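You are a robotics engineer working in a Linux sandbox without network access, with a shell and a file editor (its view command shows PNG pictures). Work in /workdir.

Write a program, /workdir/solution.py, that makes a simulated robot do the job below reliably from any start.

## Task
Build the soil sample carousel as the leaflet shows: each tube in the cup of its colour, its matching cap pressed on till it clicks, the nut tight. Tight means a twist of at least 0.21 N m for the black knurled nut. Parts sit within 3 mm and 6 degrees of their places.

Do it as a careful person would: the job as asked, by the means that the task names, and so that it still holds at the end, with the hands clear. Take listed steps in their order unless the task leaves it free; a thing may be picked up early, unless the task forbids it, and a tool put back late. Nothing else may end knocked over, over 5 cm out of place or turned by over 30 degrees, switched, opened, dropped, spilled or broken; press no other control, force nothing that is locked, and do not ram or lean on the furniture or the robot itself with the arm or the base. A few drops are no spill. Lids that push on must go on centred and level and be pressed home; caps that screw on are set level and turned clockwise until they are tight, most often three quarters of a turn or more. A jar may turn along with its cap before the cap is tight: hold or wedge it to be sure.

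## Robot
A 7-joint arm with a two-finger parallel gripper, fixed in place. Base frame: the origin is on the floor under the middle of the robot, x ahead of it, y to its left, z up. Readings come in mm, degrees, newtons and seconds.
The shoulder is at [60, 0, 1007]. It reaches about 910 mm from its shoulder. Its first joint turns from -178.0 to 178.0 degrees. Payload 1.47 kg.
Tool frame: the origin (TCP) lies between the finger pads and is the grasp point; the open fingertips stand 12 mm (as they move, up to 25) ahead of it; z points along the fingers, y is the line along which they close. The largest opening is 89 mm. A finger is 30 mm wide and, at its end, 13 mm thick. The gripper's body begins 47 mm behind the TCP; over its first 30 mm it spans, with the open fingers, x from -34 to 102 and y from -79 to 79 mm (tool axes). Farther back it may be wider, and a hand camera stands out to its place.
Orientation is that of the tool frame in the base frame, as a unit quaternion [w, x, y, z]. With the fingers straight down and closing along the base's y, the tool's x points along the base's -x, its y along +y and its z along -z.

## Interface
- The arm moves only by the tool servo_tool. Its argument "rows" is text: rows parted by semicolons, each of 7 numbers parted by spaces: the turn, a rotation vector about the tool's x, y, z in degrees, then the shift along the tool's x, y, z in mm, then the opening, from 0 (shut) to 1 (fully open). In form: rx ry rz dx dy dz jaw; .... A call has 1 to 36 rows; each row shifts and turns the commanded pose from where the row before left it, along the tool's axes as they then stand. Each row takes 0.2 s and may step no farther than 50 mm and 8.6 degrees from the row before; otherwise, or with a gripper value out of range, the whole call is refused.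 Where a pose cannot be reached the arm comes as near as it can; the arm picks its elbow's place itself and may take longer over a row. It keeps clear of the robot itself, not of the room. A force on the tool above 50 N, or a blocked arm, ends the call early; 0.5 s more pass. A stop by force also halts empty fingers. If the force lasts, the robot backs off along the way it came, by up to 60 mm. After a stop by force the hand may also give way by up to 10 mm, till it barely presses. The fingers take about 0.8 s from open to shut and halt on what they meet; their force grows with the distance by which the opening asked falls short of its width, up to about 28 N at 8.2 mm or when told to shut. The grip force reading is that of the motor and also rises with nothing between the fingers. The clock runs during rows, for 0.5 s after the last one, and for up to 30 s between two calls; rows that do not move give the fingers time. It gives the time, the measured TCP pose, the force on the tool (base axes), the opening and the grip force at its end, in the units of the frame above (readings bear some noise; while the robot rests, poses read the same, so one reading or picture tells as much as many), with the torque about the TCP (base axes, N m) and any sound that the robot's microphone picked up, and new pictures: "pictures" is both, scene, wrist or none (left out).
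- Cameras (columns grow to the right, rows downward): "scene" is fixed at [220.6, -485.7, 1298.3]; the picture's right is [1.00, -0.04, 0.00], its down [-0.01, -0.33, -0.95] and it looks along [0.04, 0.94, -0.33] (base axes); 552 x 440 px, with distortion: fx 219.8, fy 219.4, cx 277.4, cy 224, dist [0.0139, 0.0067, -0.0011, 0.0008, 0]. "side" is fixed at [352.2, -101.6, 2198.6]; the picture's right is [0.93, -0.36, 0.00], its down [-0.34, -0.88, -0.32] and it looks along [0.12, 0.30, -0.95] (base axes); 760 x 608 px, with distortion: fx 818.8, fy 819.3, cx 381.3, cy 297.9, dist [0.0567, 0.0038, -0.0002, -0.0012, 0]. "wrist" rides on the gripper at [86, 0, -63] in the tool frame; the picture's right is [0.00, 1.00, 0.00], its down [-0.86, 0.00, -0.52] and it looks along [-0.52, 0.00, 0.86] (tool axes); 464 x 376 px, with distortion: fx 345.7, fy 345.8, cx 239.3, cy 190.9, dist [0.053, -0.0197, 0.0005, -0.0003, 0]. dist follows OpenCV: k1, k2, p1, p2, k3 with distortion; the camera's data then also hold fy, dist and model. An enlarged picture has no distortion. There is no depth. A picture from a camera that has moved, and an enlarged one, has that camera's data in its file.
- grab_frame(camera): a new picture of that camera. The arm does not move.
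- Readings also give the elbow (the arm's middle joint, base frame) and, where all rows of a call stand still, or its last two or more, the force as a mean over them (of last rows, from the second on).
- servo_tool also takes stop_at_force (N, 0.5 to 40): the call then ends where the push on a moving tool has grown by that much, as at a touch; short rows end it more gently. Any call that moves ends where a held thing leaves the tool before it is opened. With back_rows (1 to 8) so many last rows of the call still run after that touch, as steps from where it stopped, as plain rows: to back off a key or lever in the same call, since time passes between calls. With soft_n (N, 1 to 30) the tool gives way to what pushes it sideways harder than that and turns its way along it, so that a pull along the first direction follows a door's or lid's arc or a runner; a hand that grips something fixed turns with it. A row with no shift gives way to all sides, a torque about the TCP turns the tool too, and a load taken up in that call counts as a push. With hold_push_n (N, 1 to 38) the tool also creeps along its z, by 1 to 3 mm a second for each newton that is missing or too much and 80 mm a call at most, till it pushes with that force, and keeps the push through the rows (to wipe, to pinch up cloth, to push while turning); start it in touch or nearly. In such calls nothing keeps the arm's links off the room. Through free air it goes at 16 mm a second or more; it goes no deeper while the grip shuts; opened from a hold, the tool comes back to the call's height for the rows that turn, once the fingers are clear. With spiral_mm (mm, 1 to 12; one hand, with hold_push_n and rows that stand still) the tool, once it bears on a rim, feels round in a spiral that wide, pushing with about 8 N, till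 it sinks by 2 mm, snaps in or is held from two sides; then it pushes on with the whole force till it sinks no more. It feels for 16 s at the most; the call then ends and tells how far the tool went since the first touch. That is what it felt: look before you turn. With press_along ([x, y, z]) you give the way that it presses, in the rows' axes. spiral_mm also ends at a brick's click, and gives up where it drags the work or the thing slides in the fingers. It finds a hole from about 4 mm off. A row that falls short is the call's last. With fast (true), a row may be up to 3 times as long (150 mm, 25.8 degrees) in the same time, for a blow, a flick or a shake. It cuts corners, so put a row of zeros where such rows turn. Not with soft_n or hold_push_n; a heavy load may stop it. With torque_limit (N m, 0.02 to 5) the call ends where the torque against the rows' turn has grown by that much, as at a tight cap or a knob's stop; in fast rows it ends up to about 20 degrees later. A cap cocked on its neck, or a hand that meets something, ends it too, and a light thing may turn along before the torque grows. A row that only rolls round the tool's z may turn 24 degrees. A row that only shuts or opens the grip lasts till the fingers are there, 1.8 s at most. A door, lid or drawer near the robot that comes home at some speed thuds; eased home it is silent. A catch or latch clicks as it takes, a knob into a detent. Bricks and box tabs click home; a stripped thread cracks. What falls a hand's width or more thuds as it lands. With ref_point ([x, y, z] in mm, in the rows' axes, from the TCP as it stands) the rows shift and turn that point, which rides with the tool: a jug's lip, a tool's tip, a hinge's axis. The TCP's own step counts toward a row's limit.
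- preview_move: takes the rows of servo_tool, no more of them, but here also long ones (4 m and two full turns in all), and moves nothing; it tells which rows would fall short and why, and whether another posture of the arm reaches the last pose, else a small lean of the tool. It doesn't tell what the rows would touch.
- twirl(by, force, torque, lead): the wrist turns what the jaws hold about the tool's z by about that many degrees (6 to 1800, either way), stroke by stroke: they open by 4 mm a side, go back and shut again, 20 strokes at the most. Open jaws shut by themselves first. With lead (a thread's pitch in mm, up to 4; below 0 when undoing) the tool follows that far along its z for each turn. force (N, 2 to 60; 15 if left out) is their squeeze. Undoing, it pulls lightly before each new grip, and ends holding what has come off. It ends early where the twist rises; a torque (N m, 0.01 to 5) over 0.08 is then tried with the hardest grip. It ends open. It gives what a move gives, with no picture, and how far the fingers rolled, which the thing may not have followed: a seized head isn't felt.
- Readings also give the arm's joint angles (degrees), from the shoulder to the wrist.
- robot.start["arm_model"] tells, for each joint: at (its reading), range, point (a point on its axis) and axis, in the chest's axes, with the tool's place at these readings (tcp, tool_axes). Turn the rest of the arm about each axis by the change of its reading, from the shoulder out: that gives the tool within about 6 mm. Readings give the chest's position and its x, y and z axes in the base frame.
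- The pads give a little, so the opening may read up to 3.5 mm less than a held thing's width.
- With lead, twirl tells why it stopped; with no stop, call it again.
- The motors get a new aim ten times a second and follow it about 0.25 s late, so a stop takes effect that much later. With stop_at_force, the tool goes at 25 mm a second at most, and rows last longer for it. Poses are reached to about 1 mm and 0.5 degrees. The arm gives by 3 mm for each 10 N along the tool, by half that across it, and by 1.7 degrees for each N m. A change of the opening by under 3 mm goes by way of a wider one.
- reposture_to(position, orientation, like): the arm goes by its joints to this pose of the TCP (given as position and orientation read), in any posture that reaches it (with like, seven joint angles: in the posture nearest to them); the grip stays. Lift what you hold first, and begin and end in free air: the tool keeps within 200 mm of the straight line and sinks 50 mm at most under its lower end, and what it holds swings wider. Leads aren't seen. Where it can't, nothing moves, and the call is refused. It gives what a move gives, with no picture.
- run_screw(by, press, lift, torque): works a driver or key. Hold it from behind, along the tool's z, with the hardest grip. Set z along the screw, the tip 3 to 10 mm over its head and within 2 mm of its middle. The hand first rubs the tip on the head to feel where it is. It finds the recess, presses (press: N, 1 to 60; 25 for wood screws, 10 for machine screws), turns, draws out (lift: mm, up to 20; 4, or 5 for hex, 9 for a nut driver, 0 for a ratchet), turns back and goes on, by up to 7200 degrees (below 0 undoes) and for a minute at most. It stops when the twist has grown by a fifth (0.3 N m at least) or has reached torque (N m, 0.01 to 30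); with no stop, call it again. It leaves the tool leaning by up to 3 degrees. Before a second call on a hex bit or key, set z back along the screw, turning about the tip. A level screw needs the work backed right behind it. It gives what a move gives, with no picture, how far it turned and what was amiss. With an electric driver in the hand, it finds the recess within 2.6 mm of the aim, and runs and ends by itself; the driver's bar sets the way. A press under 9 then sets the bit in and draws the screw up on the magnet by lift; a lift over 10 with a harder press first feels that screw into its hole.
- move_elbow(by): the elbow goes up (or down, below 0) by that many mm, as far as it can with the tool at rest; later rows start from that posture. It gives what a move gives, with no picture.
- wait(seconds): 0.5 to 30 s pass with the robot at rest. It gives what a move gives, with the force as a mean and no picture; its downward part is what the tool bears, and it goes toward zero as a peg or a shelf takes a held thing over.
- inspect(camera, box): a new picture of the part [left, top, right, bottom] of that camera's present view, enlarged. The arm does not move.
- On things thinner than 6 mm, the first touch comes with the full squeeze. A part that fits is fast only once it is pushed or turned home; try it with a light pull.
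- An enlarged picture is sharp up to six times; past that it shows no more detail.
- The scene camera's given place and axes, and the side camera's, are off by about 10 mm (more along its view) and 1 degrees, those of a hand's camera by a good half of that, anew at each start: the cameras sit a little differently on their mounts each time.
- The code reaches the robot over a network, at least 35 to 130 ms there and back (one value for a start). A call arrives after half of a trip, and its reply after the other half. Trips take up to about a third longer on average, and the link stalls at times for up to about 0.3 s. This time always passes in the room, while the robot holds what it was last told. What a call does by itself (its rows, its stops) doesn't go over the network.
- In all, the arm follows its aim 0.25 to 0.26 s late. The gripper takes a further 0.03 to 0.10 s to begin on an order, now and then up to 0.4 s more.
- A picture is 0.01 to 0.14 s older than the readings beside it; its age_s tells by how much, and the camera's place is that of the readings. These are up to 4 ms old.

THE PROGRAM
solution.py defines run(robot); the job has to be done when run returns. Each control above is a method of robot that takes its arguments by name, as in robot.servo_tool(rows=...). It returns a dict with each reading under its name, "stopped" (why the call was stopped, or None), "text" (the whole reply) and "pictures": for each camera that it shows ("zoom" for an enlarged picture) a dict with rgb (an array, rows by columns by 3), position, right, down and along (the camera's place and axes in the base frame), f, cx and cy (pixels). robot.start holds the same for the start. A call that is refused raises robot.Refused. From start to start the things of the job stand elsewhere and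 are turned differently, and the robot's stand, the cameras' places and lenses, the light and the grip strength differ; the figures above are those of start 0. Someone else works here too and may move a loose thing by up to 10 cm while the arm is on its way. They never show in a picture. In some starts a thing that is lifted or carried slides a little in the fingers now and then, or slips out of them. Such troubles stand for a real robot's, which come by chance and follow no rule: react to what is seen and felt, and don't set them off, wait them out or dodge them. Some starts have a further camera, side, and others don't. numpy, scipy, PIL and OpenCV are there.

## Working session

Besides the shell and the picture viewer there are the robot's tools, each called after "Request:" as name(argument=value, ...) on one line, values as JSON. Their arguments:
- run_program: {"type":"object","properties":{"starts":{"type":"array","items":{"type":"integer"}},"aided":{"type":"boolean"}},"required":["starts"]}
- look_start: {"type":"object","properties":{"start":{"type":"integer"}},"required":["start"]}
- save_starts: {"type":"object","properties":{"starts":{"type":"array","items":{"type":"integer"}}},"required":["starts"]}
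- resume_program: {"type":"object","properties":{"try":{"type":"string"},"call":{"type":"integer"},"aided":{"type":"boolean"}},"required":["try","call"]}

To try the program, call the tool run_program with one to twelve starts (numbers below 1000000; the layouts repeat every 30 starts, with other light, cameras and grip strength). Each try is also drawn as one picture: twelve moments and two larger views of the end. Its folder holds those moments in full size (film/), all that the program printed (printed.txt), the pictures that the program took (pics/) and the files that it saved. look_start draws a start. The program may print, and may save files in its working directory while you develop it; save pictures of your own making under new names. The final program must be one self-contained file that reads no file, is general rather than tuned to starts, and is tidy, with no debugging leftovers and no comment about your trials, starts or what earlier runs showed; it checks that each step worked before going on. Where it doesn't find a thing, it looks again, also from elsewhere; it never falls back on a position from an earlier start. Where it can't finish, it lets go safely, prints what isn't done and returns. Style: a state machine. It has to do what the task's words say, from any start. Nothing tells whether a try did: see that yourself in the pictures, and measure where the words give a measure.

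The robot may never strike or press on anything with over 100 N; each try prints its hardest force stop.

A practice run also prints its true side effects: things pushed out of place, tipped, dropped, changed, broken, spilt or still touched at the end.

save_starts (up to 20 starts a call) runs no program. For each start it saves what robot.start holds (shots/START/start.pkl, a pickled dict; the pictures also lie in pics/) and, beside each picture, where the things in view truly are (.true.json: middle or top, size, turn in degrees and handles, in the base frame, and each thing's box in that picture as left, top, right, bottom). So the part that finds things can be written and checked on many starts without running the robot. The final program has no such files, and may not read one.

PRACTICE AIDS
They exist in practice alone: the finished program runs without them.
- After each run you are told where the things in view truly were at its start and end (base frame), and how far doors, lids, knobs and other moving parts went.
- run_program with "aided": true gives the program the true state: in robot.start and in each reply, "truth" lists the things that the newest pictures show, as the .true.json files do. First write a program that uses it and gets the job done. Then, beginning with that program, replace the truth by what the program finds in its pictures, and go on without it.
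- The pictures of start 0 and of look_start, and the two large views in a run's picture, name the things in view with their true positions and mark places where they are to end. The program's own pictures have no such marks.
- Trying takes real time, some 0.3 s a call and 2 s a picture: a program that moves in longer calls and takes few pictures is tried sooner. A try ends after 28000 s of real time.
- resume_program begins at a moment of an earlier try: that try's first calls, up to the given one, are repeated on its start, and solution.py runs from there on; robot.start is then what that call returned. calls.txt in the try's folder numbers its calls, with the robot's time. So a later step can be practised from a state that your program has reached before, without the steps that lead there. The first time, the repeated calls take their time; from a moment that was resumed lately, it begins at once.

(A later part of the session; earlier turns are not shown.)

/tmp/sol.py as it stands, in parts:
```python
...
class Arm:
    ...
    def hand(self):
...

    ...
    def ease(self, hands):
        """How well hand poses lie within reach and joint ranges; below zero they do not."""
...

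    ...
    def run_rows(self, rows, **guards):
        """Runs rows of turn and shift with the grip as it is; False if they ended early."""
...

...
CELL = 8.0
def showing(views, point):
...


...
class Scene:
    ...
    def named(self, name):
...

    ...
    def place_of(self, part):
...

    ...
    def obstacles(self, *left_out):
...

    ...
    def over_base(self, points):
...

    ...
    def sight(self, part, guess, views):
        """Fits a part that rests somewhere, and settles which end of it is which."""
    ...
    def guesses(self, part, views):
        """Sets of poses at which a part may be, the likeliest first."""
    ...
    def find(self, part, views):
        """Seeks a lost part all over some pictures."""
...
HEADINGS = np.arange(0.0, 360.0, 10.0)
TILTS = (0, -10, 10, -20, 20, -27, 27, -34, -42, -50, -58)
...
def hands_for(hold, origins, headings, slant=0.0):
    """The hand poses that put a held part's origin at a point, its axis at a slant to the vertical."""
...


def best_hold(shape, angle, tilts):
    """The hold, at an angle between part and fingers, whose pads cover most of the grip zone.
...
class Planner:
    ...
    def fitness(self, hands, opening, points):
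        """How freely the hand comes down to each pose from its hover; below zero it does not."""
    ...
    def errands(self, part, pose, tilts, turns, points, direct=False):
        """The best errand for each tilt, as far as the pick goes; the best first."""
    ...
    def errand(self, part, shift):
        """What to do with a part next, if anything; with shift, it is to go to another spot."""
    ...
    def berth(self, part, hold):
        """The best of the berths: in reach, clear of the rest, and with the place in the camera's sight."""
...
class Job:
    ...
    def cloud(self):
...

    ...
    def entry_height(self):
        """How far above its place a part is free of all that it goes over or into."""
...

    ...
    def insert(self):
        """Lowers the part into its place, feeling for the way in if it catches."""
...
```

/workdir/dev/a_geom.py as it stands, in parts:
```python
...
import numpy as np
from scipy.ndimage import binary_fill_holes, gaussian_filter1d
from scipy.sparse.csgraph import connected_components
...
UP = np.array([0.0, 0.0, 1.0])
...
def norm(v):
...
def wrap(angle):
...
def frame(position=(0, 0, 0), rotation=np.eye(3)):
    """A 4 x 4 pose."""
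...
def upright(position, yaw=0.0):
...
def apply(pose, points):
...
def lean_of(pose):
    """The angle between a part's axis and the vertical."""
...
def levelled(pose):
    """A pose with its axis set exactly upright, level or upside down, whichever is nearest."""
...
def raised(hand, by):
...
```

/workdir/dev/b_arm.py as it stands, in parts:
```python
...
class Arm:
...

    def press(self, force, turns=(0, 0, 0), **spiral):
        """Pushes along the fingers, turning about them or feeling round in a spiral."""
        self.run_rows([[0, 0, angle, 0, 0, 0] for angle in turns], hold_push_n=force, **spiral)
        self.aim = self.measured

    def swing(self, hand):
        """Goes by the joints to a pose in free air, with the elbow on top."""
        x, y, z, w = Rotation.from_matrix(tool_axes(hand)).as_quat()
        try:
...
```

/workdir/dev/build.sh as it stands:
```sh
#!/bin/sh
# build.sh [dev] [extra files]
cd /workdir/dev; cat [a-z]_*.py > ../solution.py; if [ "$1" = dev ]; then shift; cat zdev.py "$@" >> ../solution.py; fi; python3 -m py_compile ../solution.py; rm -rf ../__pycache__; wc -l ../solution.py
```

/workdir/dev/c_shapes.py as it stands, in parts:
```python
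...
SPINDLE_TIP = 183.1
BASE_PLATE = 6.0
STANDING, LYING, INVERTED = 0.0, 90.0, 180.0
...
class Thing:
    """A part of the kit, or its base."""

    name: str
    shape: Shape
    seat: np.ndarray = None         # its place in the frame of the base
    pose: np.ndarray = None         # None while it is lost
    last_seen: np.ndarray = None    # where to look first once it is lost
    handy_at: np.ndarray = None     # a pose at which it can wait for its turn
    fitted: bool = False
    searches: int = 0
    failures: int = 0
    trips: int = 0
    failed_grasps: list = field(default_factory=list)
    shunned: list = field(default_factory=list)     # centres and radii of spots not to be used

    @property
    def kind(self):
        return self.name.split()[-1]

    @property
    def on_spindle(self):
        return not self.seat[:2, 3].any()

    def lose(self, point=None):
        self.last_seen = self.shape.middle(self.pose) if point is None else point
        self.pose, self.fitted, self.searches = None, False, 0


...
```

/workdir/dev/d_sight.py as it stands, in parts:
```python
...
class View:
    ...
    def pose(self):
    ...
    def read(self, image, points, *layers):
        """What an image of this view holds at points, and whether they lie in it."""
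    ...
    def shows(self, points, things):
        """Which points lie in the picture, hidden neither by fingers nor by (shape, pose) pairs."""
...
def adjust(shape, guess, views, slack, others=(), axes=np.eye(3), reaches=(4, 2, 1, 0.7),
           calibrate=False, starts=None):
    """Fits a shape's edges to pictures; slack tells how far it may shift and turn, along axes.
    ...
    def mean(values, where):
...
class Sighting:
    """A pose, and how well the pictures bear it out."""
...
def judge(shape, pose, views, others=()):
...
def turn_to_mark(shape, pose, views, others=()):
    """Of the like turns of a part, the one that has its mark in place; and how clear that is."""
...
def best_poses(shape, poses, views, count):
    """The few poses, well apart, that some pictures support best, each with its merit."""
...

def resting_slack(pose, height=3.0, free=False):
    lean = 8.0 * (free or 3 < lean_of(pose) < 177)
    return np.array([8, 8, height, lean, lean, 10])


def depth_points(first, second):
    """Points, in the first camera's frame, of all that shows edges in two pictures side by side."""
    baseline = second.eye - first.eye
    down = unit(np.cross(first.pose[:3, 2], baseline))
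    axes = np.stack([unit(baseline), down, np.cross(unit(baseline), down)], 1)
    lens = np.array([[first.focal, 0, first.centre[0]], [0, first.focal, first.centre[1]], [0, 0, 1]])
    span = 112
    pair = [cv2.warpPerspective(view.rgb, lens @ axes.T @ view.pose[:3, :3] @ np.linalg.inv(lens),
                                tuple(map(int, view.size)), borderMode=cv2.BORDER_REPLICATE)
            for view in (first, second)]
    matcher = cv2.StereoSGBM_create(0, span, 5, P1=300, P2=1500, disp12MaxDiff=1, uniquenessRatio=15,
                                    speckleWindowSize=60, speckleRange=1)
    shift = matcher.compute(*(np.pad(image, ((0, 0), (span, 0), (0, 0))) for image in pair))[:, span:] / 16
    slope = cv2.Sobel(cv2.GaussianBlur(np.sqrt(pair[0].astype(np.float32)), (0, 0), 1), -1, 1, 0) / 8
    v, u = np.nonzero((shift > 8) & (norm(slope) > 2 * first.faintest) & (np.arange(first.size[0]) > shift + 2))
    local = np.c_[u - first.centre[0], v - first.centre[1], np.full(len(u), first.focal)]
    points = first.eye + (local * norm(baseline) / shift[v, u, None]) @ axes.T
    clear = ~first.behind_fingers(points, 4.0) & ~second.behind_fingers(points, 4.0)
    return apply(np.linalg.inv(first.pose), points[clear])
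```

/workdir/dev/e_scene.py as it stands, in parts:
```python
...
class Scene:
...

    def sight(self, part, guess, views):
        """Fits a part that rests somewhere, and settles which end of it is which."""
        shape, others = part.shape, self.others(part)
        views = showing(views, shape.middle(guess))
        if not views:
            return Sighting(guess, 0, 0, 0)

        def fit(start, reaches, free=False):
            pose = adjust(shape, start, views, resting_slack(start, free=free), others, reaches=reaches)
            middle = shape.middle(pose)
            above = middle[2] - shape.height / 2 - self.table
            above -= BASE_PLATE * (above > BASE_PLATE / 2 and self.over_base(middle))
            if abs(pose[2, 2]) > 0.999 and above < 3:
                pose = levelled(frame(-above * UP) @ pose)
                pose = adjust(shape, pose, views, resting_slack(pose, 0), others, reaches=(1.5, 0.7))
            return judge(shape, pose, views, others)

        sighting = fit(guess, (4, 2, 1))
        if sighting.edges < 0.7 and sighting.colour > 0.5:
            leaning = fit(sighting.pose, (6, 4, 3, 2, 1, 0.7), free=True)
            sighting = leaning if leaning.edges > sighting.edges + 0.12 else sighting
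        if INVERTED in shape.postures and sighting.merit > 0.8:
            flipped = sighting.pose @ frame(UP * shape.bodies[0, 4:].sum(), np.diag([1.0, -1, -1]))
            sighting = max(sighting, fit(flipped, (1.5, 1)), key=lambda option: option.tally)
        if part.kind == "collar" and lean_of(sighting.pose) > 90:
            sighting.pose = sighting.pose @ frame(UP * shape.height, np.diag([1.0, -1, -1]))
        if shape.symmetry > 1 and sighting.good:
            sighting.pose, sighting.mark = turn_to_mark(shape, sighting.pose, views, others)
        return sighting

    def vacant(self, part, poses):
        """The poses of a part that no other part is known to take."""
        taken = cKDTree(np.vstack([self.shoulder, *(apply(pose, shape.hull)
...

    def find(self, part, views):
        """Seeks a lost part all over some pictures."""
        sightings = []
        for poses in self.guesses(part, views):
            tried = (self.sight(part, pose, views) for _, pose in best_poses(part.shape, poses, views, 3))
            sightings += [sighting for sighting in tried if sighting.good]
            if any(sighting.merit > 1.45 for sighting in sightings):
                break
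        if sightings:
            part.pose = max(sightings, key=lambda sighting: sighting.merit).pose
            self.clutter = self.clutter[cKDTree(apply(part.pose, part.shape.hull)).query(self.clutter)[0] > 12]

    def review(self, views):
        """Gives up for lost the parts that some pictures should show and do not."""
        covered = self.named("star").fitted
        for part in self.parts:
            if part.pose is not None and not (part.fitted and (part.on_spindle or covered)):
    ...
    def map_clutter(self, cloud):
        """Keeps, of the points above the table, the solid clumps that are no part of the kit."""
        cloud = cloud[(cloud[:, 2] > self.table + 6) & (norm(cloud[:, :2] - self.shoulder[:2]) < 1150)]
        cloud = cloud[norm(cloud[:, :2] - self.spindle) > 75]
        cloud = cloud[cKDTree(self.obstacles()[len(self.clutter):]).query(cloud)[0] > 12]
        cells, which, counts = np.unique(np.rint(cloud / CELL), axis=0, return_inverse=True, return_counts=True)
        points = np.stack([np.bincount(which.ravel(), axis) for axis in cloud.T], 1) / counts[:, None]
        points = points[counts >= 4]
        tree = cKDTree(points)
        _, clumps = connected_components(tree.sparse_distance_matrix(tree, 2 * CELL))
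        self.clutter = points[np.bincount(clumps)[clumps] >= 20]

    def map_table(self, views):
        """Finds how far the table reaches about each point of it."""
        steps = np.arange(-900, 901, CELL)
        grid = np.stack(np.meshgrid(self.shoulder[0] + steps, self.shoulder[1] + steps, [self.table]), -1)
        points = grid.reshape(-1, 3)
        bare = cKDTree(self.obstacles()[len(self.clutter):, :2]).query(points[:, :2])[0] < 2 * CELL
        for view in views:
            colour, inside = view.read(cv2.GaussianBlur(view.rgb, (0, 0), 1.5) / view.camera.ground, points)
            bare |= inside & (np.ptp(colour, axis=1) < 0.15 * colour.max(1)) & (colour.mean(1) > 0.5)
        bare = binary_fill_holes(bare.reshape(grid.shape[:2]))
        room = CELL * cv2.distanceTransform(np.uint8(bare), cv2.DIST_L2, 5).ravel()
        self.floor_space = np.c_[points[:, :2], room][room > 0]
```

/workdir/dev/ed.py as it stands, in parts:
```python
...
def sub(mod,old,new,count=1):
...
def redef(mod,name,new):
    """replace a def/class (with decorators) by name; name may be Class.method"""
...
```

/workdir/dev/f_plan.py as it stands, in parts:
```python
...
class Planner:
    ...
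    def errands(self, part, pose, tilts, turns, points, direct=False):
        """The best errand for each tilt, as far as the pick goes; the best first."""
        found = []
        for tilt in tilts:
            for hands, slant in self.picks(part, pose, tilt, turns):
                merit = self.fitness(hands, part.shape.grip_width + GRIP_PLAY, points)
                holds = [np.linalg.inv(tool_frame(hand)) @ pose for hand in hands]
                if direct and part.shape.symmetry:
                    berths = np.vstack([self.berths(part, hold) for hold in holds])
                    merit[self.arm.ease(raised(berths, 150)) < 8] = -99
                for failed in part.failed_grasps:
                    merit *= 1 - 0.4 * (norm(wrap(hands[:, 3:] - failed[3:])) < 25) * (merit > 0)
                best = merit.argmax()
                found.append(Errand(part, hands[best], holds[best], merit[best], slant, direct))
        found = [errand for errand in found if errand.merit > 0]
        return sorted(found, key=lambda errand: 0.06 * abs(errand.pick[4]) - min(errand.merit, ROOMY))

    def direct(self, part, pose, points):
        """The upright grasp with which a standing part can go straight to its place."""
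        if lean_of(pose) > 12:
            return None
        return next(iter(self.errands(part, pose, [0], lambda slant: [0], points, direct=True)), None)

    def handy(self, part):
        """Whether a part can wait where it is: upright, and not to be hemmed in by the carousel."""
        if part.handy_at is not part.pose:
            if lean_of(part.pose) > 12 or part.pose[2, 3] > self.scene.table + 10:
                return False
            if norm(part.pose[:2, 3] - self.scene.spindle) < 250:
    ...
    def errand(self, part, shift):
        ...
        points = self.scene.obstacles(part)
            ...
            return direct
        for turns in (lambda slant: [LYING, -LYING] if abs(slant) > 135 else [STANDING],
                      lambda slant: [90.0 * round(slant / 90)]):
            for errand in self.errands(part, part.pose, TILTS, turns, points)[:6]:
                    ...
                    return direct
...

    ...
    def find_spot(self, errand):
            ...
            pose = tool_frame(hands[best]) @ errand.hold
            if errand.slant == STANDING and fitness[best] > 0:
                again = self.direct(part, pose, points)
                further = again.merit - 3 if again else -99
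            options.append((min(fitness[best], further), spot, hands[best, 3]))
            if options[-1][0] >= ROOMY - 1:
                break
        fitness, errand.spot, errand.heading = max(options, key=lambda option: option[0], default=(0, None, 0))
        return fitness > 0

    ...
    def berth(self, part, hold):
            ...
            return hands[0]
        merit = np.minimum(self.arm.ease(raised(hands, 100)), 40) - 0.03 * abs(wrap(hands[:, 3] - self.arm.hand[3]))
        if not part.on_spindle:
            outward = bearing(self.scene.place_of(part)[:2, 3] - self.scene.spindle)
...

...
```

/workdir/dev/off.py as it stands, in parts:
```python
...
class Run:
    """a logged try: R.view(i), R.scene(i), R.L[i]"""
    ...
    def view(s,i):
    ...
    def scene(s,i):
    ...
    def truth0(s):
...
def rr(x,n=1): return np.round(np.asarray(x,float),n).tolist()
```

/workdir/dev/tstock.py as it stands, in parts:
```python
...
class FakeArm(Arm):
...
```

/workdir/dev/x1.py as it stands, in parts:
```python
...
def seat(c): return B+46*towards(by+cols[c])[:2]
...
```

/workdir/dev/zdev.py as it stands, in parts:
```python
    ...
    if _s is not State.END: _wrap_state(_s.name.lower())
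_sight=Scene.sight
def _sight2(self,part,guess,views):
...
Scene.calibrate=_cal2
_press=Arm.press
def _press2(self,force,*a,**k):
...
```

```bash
        if not sighting.good:
            part.failed_grasps.append(errand.pick)
            part.lose()
            raise Trouble(f"the {part.name} is not where it was")
        part.pose = sighting.pose
        self.scene.review([view])
        turned = abs(wrap(yaw_of(before) - yaw_of(part.pose))) * (part.shape.symmetry > 0)
        if (any(other.pose is None and other.searches == 0 for other in self.scene.loose) or turned > 6
                or norm(part.pose[:3, 3] - before[:3, 3]) > 4 or part.pose[:3, 2] @ before[:3, 2] < 0.997):
            part.trips += 1
            return State.CHOOSE
        errand.pick[:3] += part.shape.middle(part.pose) - part.shape.middle(before)
        return State.GRASP

    def grasp(self):
        """Feels its way down to the part, grips it and lifts it."""
        arm, errand, part = self.arm, self.errand, self.part
        self.loosen()
        self.ensure(arm.line(raised(errand.pick, HOVER)))
        arm.feel(errand.pick, 4)
        reached = arm.measured[2, 3] < errand.pick[2] + 2.5
        if reached:
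            arm.set_opening(0)
        if not self.gripping():
            part.failed_grasps.append(errand.pick)
            part.lose()
            raise Trouble(f"the fingers did not {'close on' if reached else 'get down to'} the {part.name}")
        errand.hold = centred(np.linalg.inv(arm.measured) @ part.pose)
        self.holding = True
        if part.kind in ("cap", "nut") and errand.fitting and self.scene.over_place(part):
            self.berth = self.nearest_berth(errand.pick[3], frame(
                np.r_[part.pose[:2, 3], self.scene.place_of(part)[2, 3]]))
            return State.INSERT
        self.rise(errand.pick[2] + HOVER)
        return State.CARRY if errand.fitting else State.SET_DOWN

    def set_down(self):
        """Puts the part on a free spot of the table."""
        arm, errand, part = self.arm, self.errand, self.part
        errand.fitting = False
        if errand.spot is None and not self.planner.find_spot(errand):
            raise GiveUp(f"there is no free spot for the {part.name}")
        spot, errand.spot = errand.spot, None
        part.shunned.append((spot, 50))
        self.travel(raised(self.planner.setting_down(errand, spot, [errand.heading])[0], HOVER))
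        seen = self.see_hold(self.look())
        hand = self.planner.setting_down(errand, spot, [errand.heading])[0]
        self.ensure(arm.line(raised(hand, HOVER - 10)))
        arm.feel(raised(hand, -4), 3)
        self.ensure()
        if arm.measured[2, 3] > hand[2] + (5 if seen else 25):
            raise Trouble("the spot is not free")
        part.shunned.pop()
        part.pose = levelled(tool_frame(hand) @ errand.hold)
        part.trips += 1
        self.loosen()
        if not seen:
            part.lose()
        self.rise(hand[2] + HOVER)
        return State.CHOOSE

    def carry(self):
        self.berth = self.planner.berth(self.part, self.errand.hold)
        self.travel(raised(self.berth, self.entry_height()))
        return State.ALIGN

    def align(self):
        """Sees how the part sits in the fingers and where its place truly is, and lines them up."""
        scene, part, view = self.scene, self.part, self.look()
        if not self.see_hold(view):
            raise Trouble(f"the {part.name} does not show well between the fingers")
        place = scene.place_of(part)
        if not part.on_spindle:
            socket = scene.socket(part)
            sighting = self.see_fitted(socket, [view], [*scene.others(part, socket),
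                                                        (part.shape, view.tool @ self.errand.hold)])
            if sighting.good and seated(socket.shape, sighting.pose, scene.place_of(socket)):
                socket.pose = sighting.pose
            mouth = socket.shape.height * UP if part.kind == "cap" else np.r_[part.seat[:2, 3], 0]
            place[:2, 3] = apply(socket.pose, mouth)[:2]
        planned, self.berth = self.berth, self.nearest_berth(self.berth[3], place)
        if abs(self.berth[4]) > 12 or abs(wrap(self.berth[3] - planned[3])) > 25:
            print(f"the {part.name} has turned in the fingers")
            self.get_clear()
            return State.SET_DOWN
        self.ensure(self.arm.line(raised(self.berth, self.entry_height() - (30 if part.kind == "cap" else 8))))
        return State.INSERT

    def insert(self):
        """Lowers the part into its place, feeling for the way in if it catches."""
        arm, part = self.arm, self.part
        if part.kind == "nut":
            self.berth = raised(self.berth, THREAD_LENGTH)
        lowest = self.scene.table + SPINDLE_TIP - PALM + 4
        bears = not part.on_spindle or self.berth[2] > lowest
        if not bears:
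            self.berth[2] = lowest
        arm.heard = ""

        def down():
            self.ensure()
            return self.height_left() < 2.5

        arm.feel(raised(self.berth, -3 * bears), 4)
        if not down():
            arm.press(10 if part.kind == "cap" else 7, spiral_mm=3)
        if not down() and part.shape.symmetry:
            arm.press(6, turns=[1] * 6 + [-1] * 12 + [1] * 6)
        if not down() and "snap" not in arm.heard:
            raise Trouble(f"the {part.name} stops {self.height_left():.0f} mm short of its place")
        if part.kind == "cap":
            arm.feel(raised(arm.hand, -20), 6 if "snap" in arm.heard else 14)
        if not part.on_spindle:
            home = self.nearest_berth(self.berth[3])
            self.ensure(arm.line(np.r_[home[:2], arm.measured[2, 3] + 0.3, arm.hand[3:]]))
        return State.TIGHTEN if part.kind == "nut" else State.RELEASE

    def tighten(self):
        """Runs the nut down, watching it sink, and then measures the twist that it bears."""
        arm, nut, scene = self.arm, self.part, self.scene
        place, hold = scene.place_of(nut), best_hold(nut.shape, 0, [0])
        height, heading = THREAD_LENGTH, self.berth[3]
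        nut.lose(place[:3, 3])
        for turn_of_hand in range(6):
            self.loosen()
            view = self.look()
            pose = adjust(nut.shape, frame(height * UP) @ place, [view], (0.3, 0.3, 4, 0, 0, 0), scene.others())
            before, height = height, pose[2, 3] - place[2, 3]
            if not judge(nut.shape, pose, [view], scene.others()).good:
                raise Trouble("the nut is not on the spindle")
            if turn_of_hand and height > max(before - 0.7, 2):
                raise Trouble("the nut does not run down")
            self.ensure(arm.line(hands_for(hold, place[:3, 3] + max(height, 1.5) * UP, [heading])[0]))
            arm.call("twirl", by=1080, force=15, torque=NUT_TWIST, lead=THREAD_PITCH)
            arm.aim = arm.measured
            if arm.reply["stopped"] and self.twist_borne() > 0.9 * NUT_TWIST:
                return State.RELEASE
        raise Trouble("the nut does not get tight")

    def twist_borne(self):
        """Turns on by single degrees with the hardest grip, till the twist is reached."""
        arm, twists = self.arm, [0.0, 0.0]
        arm.set_opening(0)
        while self.gripping() and len(twists) < 18 and min(twists[-2:]) < NUT_TWIST:
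            arm.run_rows([[0, 0, 1.0, 0, 0, 0]])
            twists.append(arm.reply["wrist_torque"][2])
        arm.aim = arm.measured
        return np.sort(twists)[-2:].mean()

    def release(self):
        self.loosen()
        self.part.lose(self.scene.place_of(self.part)[:3, 3])
        self.rise(self.scene.table + SPINDLE_TIP + 50)
        return State.CHECK

    def check(self):
        """Sees whether the part sits in its place, and the earlier ones still do."""
        scene, part = self.scene, self.part
        place, others = scene.place_of(part), scene.others(part)
        self.arm.set_opening(FULL_OPENING)
        views = [self.look()]
        for again in (True, False):
            sighting = self.see_fitted(part, views, others)
            if sighting.good and seated(part.shape, sighting.pose, place):
                part.pose, part.fitted = sighting.pose, True
                scene.review(views)
                return State.CHOOSE
            if again:
                views += self.look_about(part.shape.middle(place), 230, 2)
        raise Trouble(f"the {part.name} does not sit in its place")

    def recover(self):
        """Gets clear; a part that is still held is tried again, or set down for a new grip."""
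        self.setbacks += 1
        if self.setbacks > MOST_SETBACKS:
            raise GiveUp("too much has gone wrong")
        if self.part is None:
            self.rise(self.arm.shoulder[2] + 120)
            return State.SURVEY
        self.part.failures += 1
        if not self.holding and self.arm.opening < self.part.shape.grip_width + 5:
            self.loosen()
        self.get_clear()
        if not self.holding:
            return State.CHOOSE
        return State.CARRY if self.errand.fitting and self.part.failures % 2 else State.SET_DOWN

    def finish(self):
        self.rise(self.scene.table + 350)
        print("The carousel is built.")
        return State.END

    def abandon(self):
        """Puts down what is held, gets clear and tells what is left to do."""
        for step in (self.get_clear, self.set_down, self.let_go):
            with suppress(Trouble, GiveUp, self.robot.Refused):
                if self.holding:
                    step()
        if self.calibrated:
            with suppress(Trouble, self.robot.Refused):
                self.rise(self.scene.table + 350)
        print("Not done:", ", ".join(part.name for part in self.scene.loose))
        return State.END

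    def let_go(self):
        """Lowers the held part onto whatever is below it."""
        self.arm.feel(raised(self.arm.hand, self.scene.table - self.arm.hand[2]), 3)
        self.loosen()


def run(robot):
    Job(robot).run()
'''
head=head.replace('MOST_FAILURES = 8       # for one part','MOST_SETBACKS = 40\nMOST_TRIPS = 15         # to one part\nMOST_SWEEPS = 7')
body=body.replace('''        self.part = self.errand.part
        return State.APPROACH''','''        self.part = self.errand.part
        self.part.trips += 1
        if self.part.trips > MOST_TRIPS:
            raise GiveUp(f"the {self.part.name} has been tried too often")
        return State.APPROACH''').replace('''            part.trips += 1
            return State.CHOOSE''','''            return State.CHOOSE''').replace('''        part.trips += 1
        self.loosen()''','''        self.loosen()''')
open('/workdir/dev/g_job.py','w').write(head+body)
import sys; sys.path.insert(0,'/workdir/dev')
from ed import *
sub('a','from dataclasses import','from contextlib import suppress\nfrom dataclasses import')
sub('f','''@dataclass
class Errand:''','''def centred(hold):
    """A hold as it is once the fingers have shut: the part's axis lies midway between them."""
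    axis = hold[:3, 2]
    pivot = hold[:3, 3] + axis * dot(axis, 18 * UP - hold[:3, 3])
    righting = Rotation.align_vectors([unit(axis * [1, 0, 1])], [axis])[0].as_matrix()
    return frame(pivot * [1, 0, 1] - righting @ pivot, righting) @ hold


def slid_holds(shape, hold, view):
    """Of the ways in which a part may have slid and swung in the fingers, those a picture supports."""
    holds = [frame((x, 0, z + 18)) @ frame(rotation=turn([0, angle, 0])) @ frame(-18 * UP) @ hold
             for x, z, angle in product(range(-9, 10, 3), range(-6, 19, 2), range(-30, 31, 3))]
    support = pooled(edge_support, shape, view.tool @ np.array(holds), [view], 25)
    return [hold, *(holds[index] for index in np.argsort(-support)[:5])]


@dataclass
class Errand:''')
EOF
python3 - <<'EOF'
import re
s=open('/workdir/dev/zdev.py').read()
s=s.replace("if name in('insert','tighten'): x=","if name in('insert',): x=")
s=s.replace("_CALLS=[0]\n","""_tw=Job.twist_borne
def _tw2(self):
    n=_CALLS[0]; t=_tw(self); _say('       twist %.3f after %d rows'%(t,_CALLS[0]-n-1)); return t
Job.twist_borne=_tw2
_find=Scene.find
def _find2(self,part,views):
    _find(self,part,views); T={}
    for v in views: T.update(_LOG[v.n]['truth'])
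    t=T.get(part.name); c=None if part.pose is None else part.shape.middle(part.pose)
    if _JOB[0].state_name!='take_stock' or c is None or (t and (norm(c-t['centre'])>6 or (abs(lean_of(part.pose)-t['tilt'])>10 and part.kind!='collar'))):
        _say('       FIND',part.name,None if c is None else (_r(c,0),round(lean_of(part.pose))),'truth',t and (t['centre'],t['tilt']))
Scene.find=_find2
_lose=Scene.review
def _rev2(self,views):
    a=[p for p in self.parts if p.pose is not None]; _lose(self,views)
    for p in a:
        if p.pose is None: _say('       REVIEW lost',p.name,_r(p.last_seen,0),'truth',(_TRUTH.get(p.name) or {}).get('centre'))
Scene.review=_rev2
_CALLS=[0]
""")
open('/workdir/dev/zdev.py','w').write(s)
EOF
sed -i "s/'!!|PRESS|/'!!|FIND|REVIEW|PRESS|/" an.sh; sh build.sh dev
cat > tstock.py <<'EOF'
"""offline take_stock + plan on logged surveys"""
from off import *
import multiprocessing as mp
class FakeArm(Arm):
    def __init__(s): s.shoulder=np.array([60,0,1007.]); s.aim=tool_frame(np.array([400,300,1100,220,0.]))
def stock(name):
    R=Run(name); n=R.where('calibrate')[0]; V=[R.view(i) for i in range(n)]; T=R.truth0(); sc=R.scene(None); t0=time.time()
    for p in sc.parts: p.pose=None; p.fitted=False
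    cloud=np.vstack([apply(a.pose,depth_points(a,b)) for a,b in zip(V[::2],V[1::2])]); out=[]
    for p in sorted(sc.loose,key=lambda p:(p.kind=='tube',-p.shape.radius)):
        sc.find(p,V); t=T.get(p.name)
        if p.pose is None: out.append(p.name+' NONE')
        elif t and (norm(centre(p,p.pose)-t['centre'])>(6 if p.name=='star' else 2.5) or (abs(lean_of(p.pose)-t['tilt'])>4 and p.name!='collar') or (p.shape.symmetry and abs(wrap(yaw_of(p.pose)-t['yaw']))>4)): out.append('%s err%s lean%.0f/%s'%(p.name,rr(centre(p,p.pose)-t['centre']),lean_of(p.pose),t['tilt']))
    sc.map_clutter(cloud); sc.map_table(V); pickle.dump(sc,open('/tmp/sc_%s.pkl'%name,'wb')); print(name,'%.0fs'%(time.time()-t0),'clutter',len(sc.clutter),out,flush=True)
def plan(name):
    sc=pickle.load(open('/tmp/sc_%s.pkl'%name,'rb')); pl=Planner(FakeArm(),sc); out=[]; t0=time.time()
    im=np.zeros((400,400,3),np.uint8); px=lambda p:(int(200-(p[1]-sc.spindle[1])/3),int(200-(p[0]-sc.spindle[0])/3))
    for p in sc.floor_space: cv2.circle(im,px(p),2,(90,90,90),-1)
    for p in sc.clutter[np.argsort(sc.clutter[:,2])]: h=min(255,int((p[2]-740)*1.5)); cv2.circle(im,px(p),1,(h,60,255-h),-1)
    for p in sc.obstacles()[len(sc.clutter):]: cv2.circle(im,px(p),0,(255,255,255),-1)
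    for _ in range(40):
        if not sc.loose: break
        e=pl.next_errand()
        if e is None: out.append('STUCK '+sc.loose[0].name); break
        if e.fitting: e.part.fitted=True; e.part.pose=sc.place_of(e.part); out+=['(%s m%.0f)'%(e.part.name,e.merit)] if e.merit<5 else []
        else:
            cv2.arrowedLine(im,px(e.pick),px(e.spot),(0,255,0),1); out.append('%s t%d m%.0f'%(e.part.name,e.pick[4],e.merit))
            e.part.pose=levelled(tool_frame(pl.setting_down(e,e.spot,[e.heading])[0])@e.hold)
    print(name,'%.0fs'%(time.time()-t0),', '.join(out),flush=True); return im
if __name__=='__main__':
    names=sys.argv[2:]
    with mp.Pool(2) as p:
        if 's' in sys.argv[1]: p.map(stock,names,1)
        if 'p' in sys.argv[1]: sheet(p.map(plan,names,1),4,size=(400,400),labels=names)
EOF
export OMP_NUM_THREADS=1 OPENBLAS_NUM_THREADS=1; time python3 tstock.py sp $(cd ../runs; ls -d 015_* | sort -V)
```

```text
2037 ../solution.py
015_start2 107s clutter 4524 []
015_start1 106s clutter 4923 []
015_start4 103s clutter 4043 []
015_start3 137s clutter 4184 ['yellow cap err[-1.2, 5.1, -6.2] lean3/0']
015_start5 102s clutter 4329 []
015_start6 87s clutter 4620 []
015_start7 81s clutter 4393 []
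015_start8 80s clutter 5385 []
015_start10 95s clutter 4183 []
015_start9 131s clutter 4126 []
Still running in the background as job /tmp/bash_jobs.1000/b67f38fae5b8 (pid 3624).
```

```bash
tail -n +12 /tmp/bash_jobs.1000/b67f38fae5b8/stdout; cat /tmp/bash_jobs.1000/b67f38fae5b8/stderr
```

```text
015_start11 76s clutter 4870 []
015_start12 76s clutter 3997 []
015_start1 4s 
015_start2 12s yellow tube t0 m12, red tube t20 m11, purple cap t0 m9, blue tube t-10 m13
015_start3 10s red tube t-10 m9, nut t-10 m10, yellow tube t-10 m12, green tube t-10 m13, green cap t-27 m11
015_start4 6s purple tube t-34 m11, green cap t-20 m12
015_start5 18s cup plate t-10 m13, nut t0 m13, yellow cap t-20 m8, purple cap t20 m10, red cap t-10 m13, blue tube t-20 m12, star t-10 m12
015_start6 18s purple tube t0 m12, red tube t20 m8, nut t-10 m3, purple cap t0 m8, blue tube t-10 m13
015_start7 8s blue cap t-10 m9, green cap t-10 m11
015_start8 11s red tube t20 m12, blue tube t0 m14, purple tube t-34 m6, purple tube t20 m2, star t-20 m12
015_start10 5s star t-10 m12
015_start11 17s purple tube t20 m10, blue tube t9 m8, blue tube t0 m12, blue tube t20 m10, nut t0 m12, blue cap t0 m13, green tube t-10 m11
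015_start12 9s yellow tube t-10 m10, collar t-10 m12, green tube t-20 m12, red tube t-10 m13
015_start9 259s yellow tube t0 m11, yellow cap t0 m13, collar t-20 m6, purple cap t0 m13, yellow tube t0 m13, STUCK guide plate

real	15m7.420s
user	24m38.300s
sys	0m3.250s
```

View /workdir/pics/t.png

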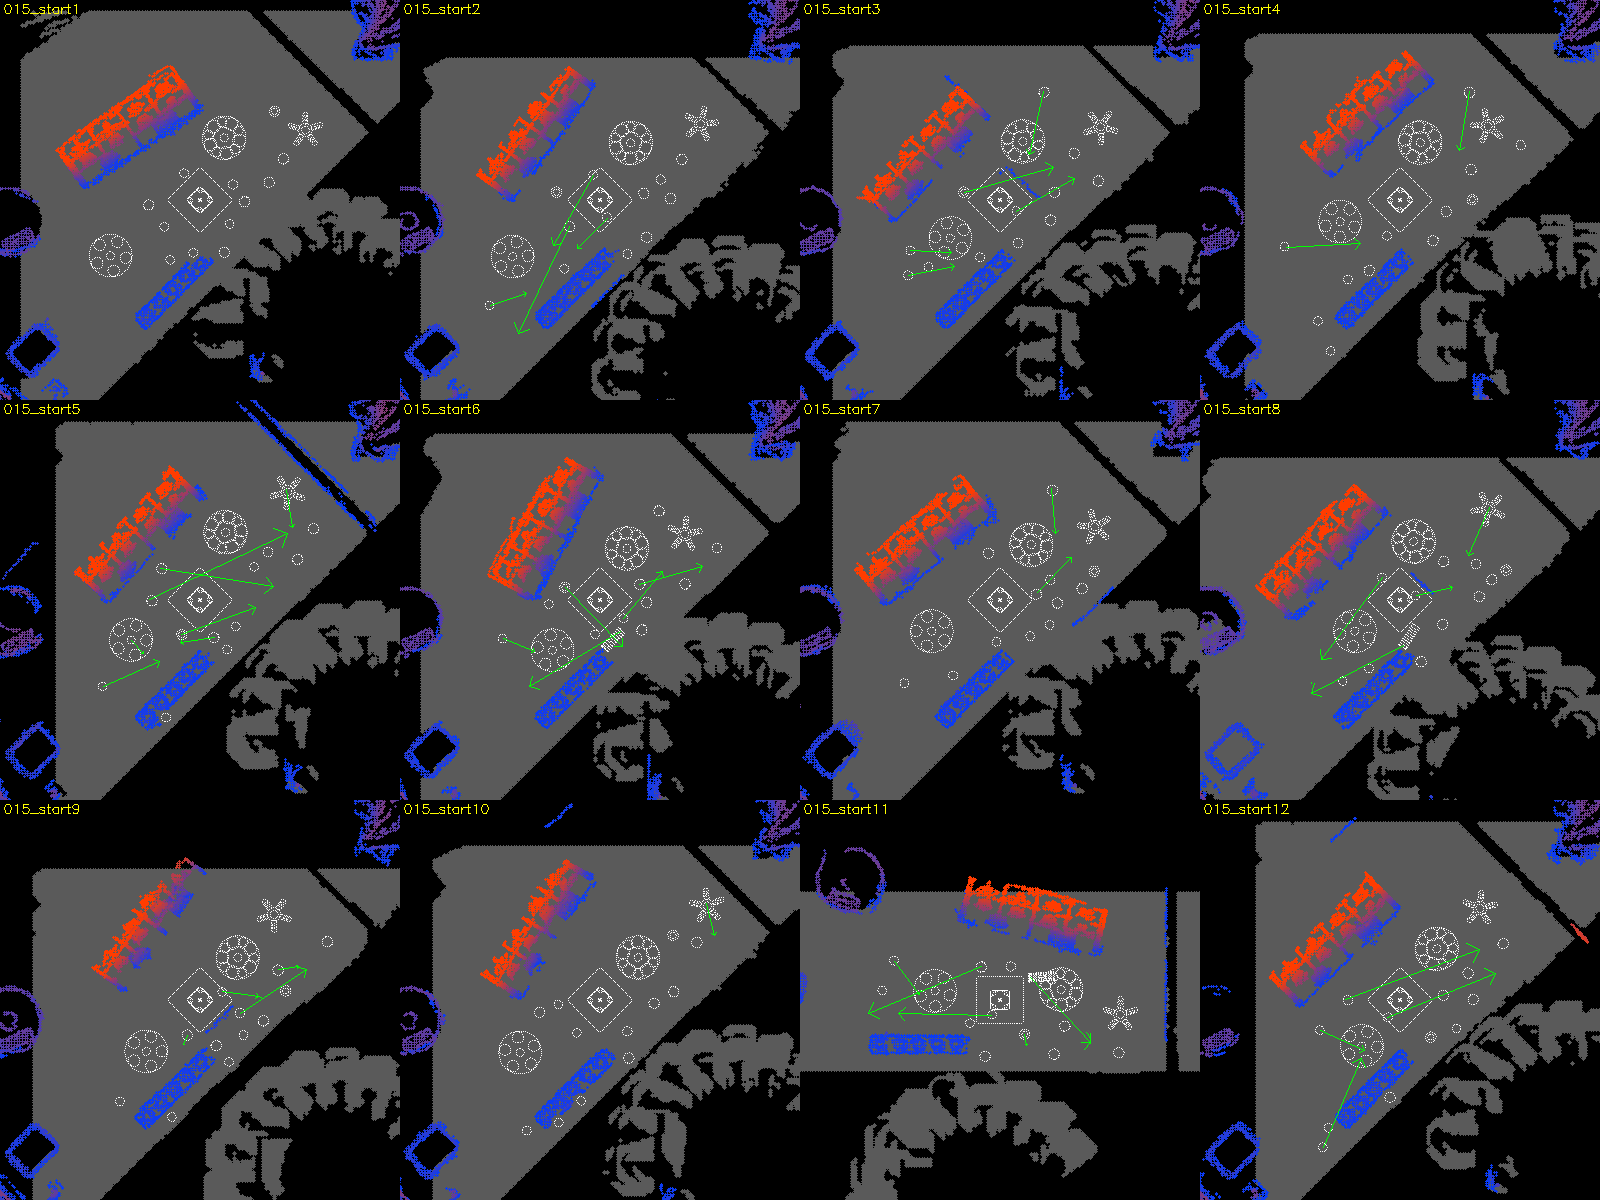

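```bash
cd /workdir/dev && cat > t1.py <<'EOF'
from off import *
from tstock import FakeArm
a=FakeArm()
for r in (620,650,670,690,710):
    out=[]
    for rel in (45,90,135,180):
        zs=[z for z in range(760,1200,5) if a.ease(np.array([60+r,0,z,rel,0.]))>0]; out.append(max(zs,default=0))
    print(r,out)
R=Run('015_start3'); V=[R.view(i) for i in range(32)]; sc=R.scene(None)
for p in sc.parts: p.pose=None; p.fitted=False
p=sc.named('yellow cap'); t=R.truth0()[p.name]; g=upright(np.array(t['centre'])-7.15*UP); s=sc.sight(p,g,V); print(rr(s.pose[:3,3]),s.edges,s.colour)
import cProfile,pstats
pr=cProfile.Profile(); pr.enable()
for n in ('cup plate','yellow cap','blue tube'): sc.find(sc.named(n),V)
pr.disable(); print(rr(p.pose[:3,3]))
for poses in sc.guesses(p,V):
    for m,q in best_poses(p.shape,poses,V,3): s=sc.sight(p,q,V); print(round(m,2),rr(q[:3,3]),rr(s.pose[:3,3]),round(s.edges,2),round(s.colour,2))
    break
pstats.Stats(pr).sort_stats('cumtime').print_stats(16)
EOF
export OMP_NUM_THREADS=1 OPENBLAS_NUM_THREADS=1; python3 t1.py | cut -c1-130 | grep -v '^$'
```

```text
620 [1100, 1100, 1100, 1100]
650 [1050, 1050, 1050, 1050]
670 [1005, 1005, 1005, 1005]
690 [950, 950, 950, 950]
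710 [870, 870, 870, 870]
[442.9, 246.1, 740.1] 0.8364928909952607 0.9773478866076545
[441.4, 250.9, 733.7]
1.87 [441.9, 249.4, 742.1] [441.4, 250.9, 733.7] 0.72 0.95
1.83 [411.0, 513.4, 742.1] [410.4, 514.1, 740.1] 0.49 0.44
1.56 [350.6, 672.2, 742.1] [351.9, 675.0, 740.1] 0.56 0.75
         1994903 function calls (1994895 primitive calls) in 20.373 seconds
   Ordered by: cumulative time
   List reduced from 278 to 16 due to restriction <16>
   ncalls  tottime  percall  cumtime  percall filename:lineno(function)
        3    0.001    0.000   20.373    6.791 /tmp/sol.py:1096(find)
       12    0.000    0.000    9.953    0.829 /tmp/sol.py:1100(<genexpr>)
        9    0.000    0.000    9.953    1.106 /tmp/sol.py:1033(sight)
       17    0.002    0.000    9.931    0.584 /tmp/sol.py:1040(fit)
       28    0.322    0.011    8.236    0.294 /tmp/sol.py:718(adjust)
      134    0.060    0.000    7.920    0.059 /tmp/sol.py:860(pooled)
        6    0.000    0.000    7.081    1.180 /tmp/sol.py:1085(guesses)
        3    0.017    0.006    7.081    2.360 /tmp/sol.py:1072(resting)
      931    0.913    0.001    6.900    0.007 /tmp/sol.py:674(match_edges)
      561    0.640    0.001    6.008    0.011 /tmp/sol.py:748(colour_support)
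     1099    0.030    0.000    4.131    0.004 /tmp/sol.py:625(shows)
        3    0.001    0.000    3.337    1.112 /tmp/sol.py:872(best_poses)
     1227    0.519    0.000    2.516    0.002 /tmp/sol.py:615(behind_fingers)
     3486    0.490    0.000    2.458    0.001 /tmp/sol.py:659(outline)
     5214    1.729    0.000    2.262    0.000 /tmp/sol.py:585(project)
      659    0.846    0.001    2.191    0.003 /tmp/sol.py:598(read)
```

```bash
cd /workdir/dev && cat > /tmp/e.py <<'EOF'
import sys; sys.path.insert(0,'/workdir/dev')
from ed import *
sub('c','''    def lose(self, point=None):''','''    @property
    def entry(self):
        """How far above its place the part is well clear of all that it goes over or into."""
        return {"cap": 50.0, "tube": 66.0}.get(self.kind, SPINDLE_TIP + 15 - self.seat[2, 3])

    def lose(self, point=None):''')
redef('g','Job.entry_height','')
sub('g','self.entry_height()','self.part.entry',2)
sub('g','''        if abs(self.berth[4]) > 12 or abs(wrap(self.berth[3] - planned[3])) > 25:''','''        if abs(self.berth[4] - planned[4]) > 12 or abs(wrap(self.berth[3] - planned[3])) > 25:''')
redef('b','Arm.press','''
    def press(self, force, turns=(0, 0, 0), **spiral):
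        """Pushes down, turning about the vertical or feeling round in a spiral."""
        down = -self.aim[2, :3]
        self.run_rows([[*(angle * down), 0, 0, 0] for angle in turns], hold_push_n=force,
                      press_along=[float(v) for v in down], **spiral)
        self.aim = self.measured
''')
redef('f','Planner.direct','''
    def direct(self, part, pose, points):
        """The grasp with which a standing part can go straight to its place: upright, if that reaches."""
        if lean_of(pose) > 12:
            return None
        for tilt in (0, -10, -20):
            hands = hands_for(best_hold(part.shape, tilt, [tilt]), self.scene.place_of(part)[:3, 3], HEADINGS)
            if (self.arm.ease(raised(hands, part.entry)) > 3).sum() > 8:
                break
        return next(iter(self.errands(part, pose, [tilt], lambda slant: [0], points, direct=True)), None)
''')
sub('f','merit[self.arm.ease(raised(berths, 150)) < 8] = -99','merit[(self.arm.ease(raised(berths, part.entry)) < 3) | (self.arm.ease(berths) < 8)] = -99')
sub('f','''        merit = np.minimum(self.arm.ease(raised(hands, 100)), 40) - 0.03 * abs(wrap(hands[:, 3] - self.arm.hand[3]))
''','''        ease = self.arm.ease(raised(hands, part.entry))
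        merit = np.minimum(ease, 40) - 200 * (ease < 0) - 0.03 * abs(wrap(hands[:, 3] - self.arm.hand[3]))
''')
sub('f','''            if errand.slant == STANDING and fitness[best] > 0:
                again = self.direct(part, pose, points)
                further = again.merit - 3 if again else -99
''','''            if errand.slant == STANDING and fitness[best] > 0:
                again = self.direct(part, pose, points)
                further = again.merit - 3 if again else -99
            elif fitness[best] > 0:
                again = self.errands(part, pose, TILTS, uprights, points)
                further = max((option.merit for option in again), default=0.1)
''')
sub('f','''        for turns in (lambda slant: [LYING, -LYING] if abs(slant) > 135 else [STANDING],
                      lambda slant: [90.0 * round(slant / 90)]):''','''        for turns in (uprights, lambda slant: [90.0 * round(slant / 90)]):''')
sub('f','''@dataclass
class Errand:''','''def uprights(slant):
    """The slants nearer to standing that a part can be given in one trip."""
    return [LYING, -LYING] if abs(slant) > 135 else [STANDING]


@dataclass
class Errand:''')
redef('e','Scene.sight','''
    def sight(self, part, guess, views):
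        """Fits a part that rests somewhere, and settles which end of it is which."""
        shape, others = part.shape, self.others(part)
        views = showing(views, shape.middle(guess))
        if not views:
            return Sighting(guess, 0, 0, 0)

        def fit(start, reaches):
            middle = shape.middle(start)
            above = middle[2] - shape.height / 2 - self.table
            above -= BASE_PLATE * (above > BASE_PLATE / 2 and self.over_base(middle))
            flat = abs(start[2, 2]) > 0.998 and above < 3
            start = levelled(frame(-above * UP) @ start) if flat else start
            pose = adjust(shape, start, views, resting_slack(start, 0 if flat else 3), others, reaches=reaches)
            return judge(shape, pose, views, others)

        sighting = fit(guess, (4, 3, 2, 1, 0.7))
        if sighting.edges < 0.7 and sighting.colour > 0.6:
            pose = adjust(shape, sighting.pose, views, (8, 8, 4, 8, 8, 10), others, reaches=(6, 4, 3, 2))
            loose = fit(pose, (1.5, 1, 0.7))
            if loose.edges > sighting.edges + 0.1 and apply(loose.pose, shape.hull)[:, 2].min() > self.table - 3:
                sighting = loose
        if INVERTED in shape.postures and sighting.merit > 1:
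            flipped = sighting.pose @ frame(UP * shape.bodies[0, 4:].sum(), np.diag([1.0, -1, -1]))
            sighting = max(sighting, fit(flipped, (1.5, 1)), key=lambda option: option.tally)
        if part.kind == "collar" and lean_of(sighting.pose) > 90:
            sighting.pose = sighting.pose @ frame(UP * shape.height, np.diag([1.0, -1, -1]))
        if shape.symmetry > 1 and sighting.good:
            sighting.pose, sighting.mark = turn_to_mark(shape, sighting.pose, views, others)
        return sighting
''')
redef('d','resting_slack','''
def resting_slack(pose, height=3.0):
    lean = 8.0 * (3 < lean_of(pose) < 177)
    return np.array([8, 8, height, lean, lean, 10])
''')
redef('e','Scene.find','''
    def find(self, part, views):
        """Seeks a lost part all over some pictures."""
        best = Sighting(None, 0, 0, 0)
        for poses in self.guesses(part, views):
            for _, pose in best_poses(part.shape, poses, views, 3):
                sighting = self.sight(part, pose, views)
                best = sighting if sighting.good and sighting.merit > best.merit else best
                if best.merit > 1.7:
                    break
            if best.merit > 1.45:
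                break
        if best.good:
            part.pose = best.pose
            self.clutter = self.clutter[cKDTree(apply(part.pose, part.shape.hull)).query(self.clutter)[0] > 12]
''')
redef('e','Scene.map_table','''
    def map_table(self, views):
        """Finds how far the table reaches about each point of it."""
        steps = np.arange(-900, 901, CELL)
        grid = np.stack(np.meshgrid(self.shoulder[0] + steps, self.shoulder[1] + steps, [self.table]), -1)
        points = grid.reshape(-1, 3)
        seen, pale = np.zeros((2, len(points)))
        for view in views:
            colour, inside = view.read(cv2.GaussianBlur(view.rgb, (0, 0), 1.5) / view.camera.ground, points)
            inside[inside] = view.shows(points[inside], self.others())
            seen += inside
            pale += inside & (np.ptp(colour, axis=1) < 0.15 * colour.max(1)) & (colour.mean(1) > 0.5)
        bare = (pale >= 2) & (pale > 0.75 * seen)
        bare |= cKDTree(self.obstacles()[len(self.clutter):, :2]).query(points[:, :2])[0] < CELL
        bare = binary_fill_holes(bare.reshape(grid.shape[:2]))
        room = CELL * cv2.distanceTransform(np.uint8(bare), cv2.DIST_L2, 5)
        regions = label(room > 2 * CELL)[0].ravel()
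        on_table = regions == regions[norm(points[:, :2] - self.spindle).argmin()]
        self.floor_space = np.c_[points[:, :2], room.ravel()][on_table]
''')
sub('a','binary_fill_holes, gaussian_filter1d','binary_fill_holes, gaussian_filter1d, label')
sub('d','''    slope = cv2.Sobel(cv2.GaussianBlur(np.sqrt(pair[0].astype(np.float32)), (0, 0), 1), -1, 1, 0) / 8
    v, u = np.nonzero((shift > 8) & (norm(slope) > 2 * first.faintest) & (np.arange(first.size[0]) > shift + 2))''','''    tones = cv2.GaussianBlur(np.sqrt(pair[0].astype(np.float32)), (0, 0), 1)
    along, across = (norm(cv2.Sobel(tones, -1, *way) / 8) for way in ((1, 0), (0, 1)))
    telling = (along > 2 * first.faintest) & (along > 0.35 * across)
    v, u = np.nonzero(telling & (shift > 8) & (np.arange(first.size[0]) > shift + 2))''')
sub('e','''        cloud = cloud[norm(cloud[:, :2] - self.spindle) > 75]
''','''        cloud = cloud[~self.over_base(cloud)]
''')
EOF
python3 /tmp/e.py; sh build.sh dev; export OMP_NUM_THREADS=1 OPENBLAS_NUM_THREADS=1; time python3 tstock.py sp 015_start{9,3,5,8}
```

```text
2064 ../solution.py
015_start3 83s clutter 4053 []
015_start9 137s clutter 4008 []
015_start5 96s clutter 4182 []
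015_start8 82s clutter 5213 []
015_start3 13s red tube t-10 m9, nut t-10 m10, yellow tube t-10 m12, green tube t-10 m13, green cap t-27 m11
015_start9 14s yellow tube t0 m11, yellow cap t0 m13, collar t-20 m6, star t-20 m11
015_start8 12s red tube t20 m12, blue tube t0 m14, purple tube t-34 m6, purple tube t20 m14, star t-20 m12
015_start5 20s cup plate t-10 m13, nut t0 m13, yellow cap t-20 m8, purple cap t20 m10, red cap t-10 m13, blue tube t-20 m12, star t-10 m12
real	4m14.746s
user	7m6.430s
sys	0m7.233s
```

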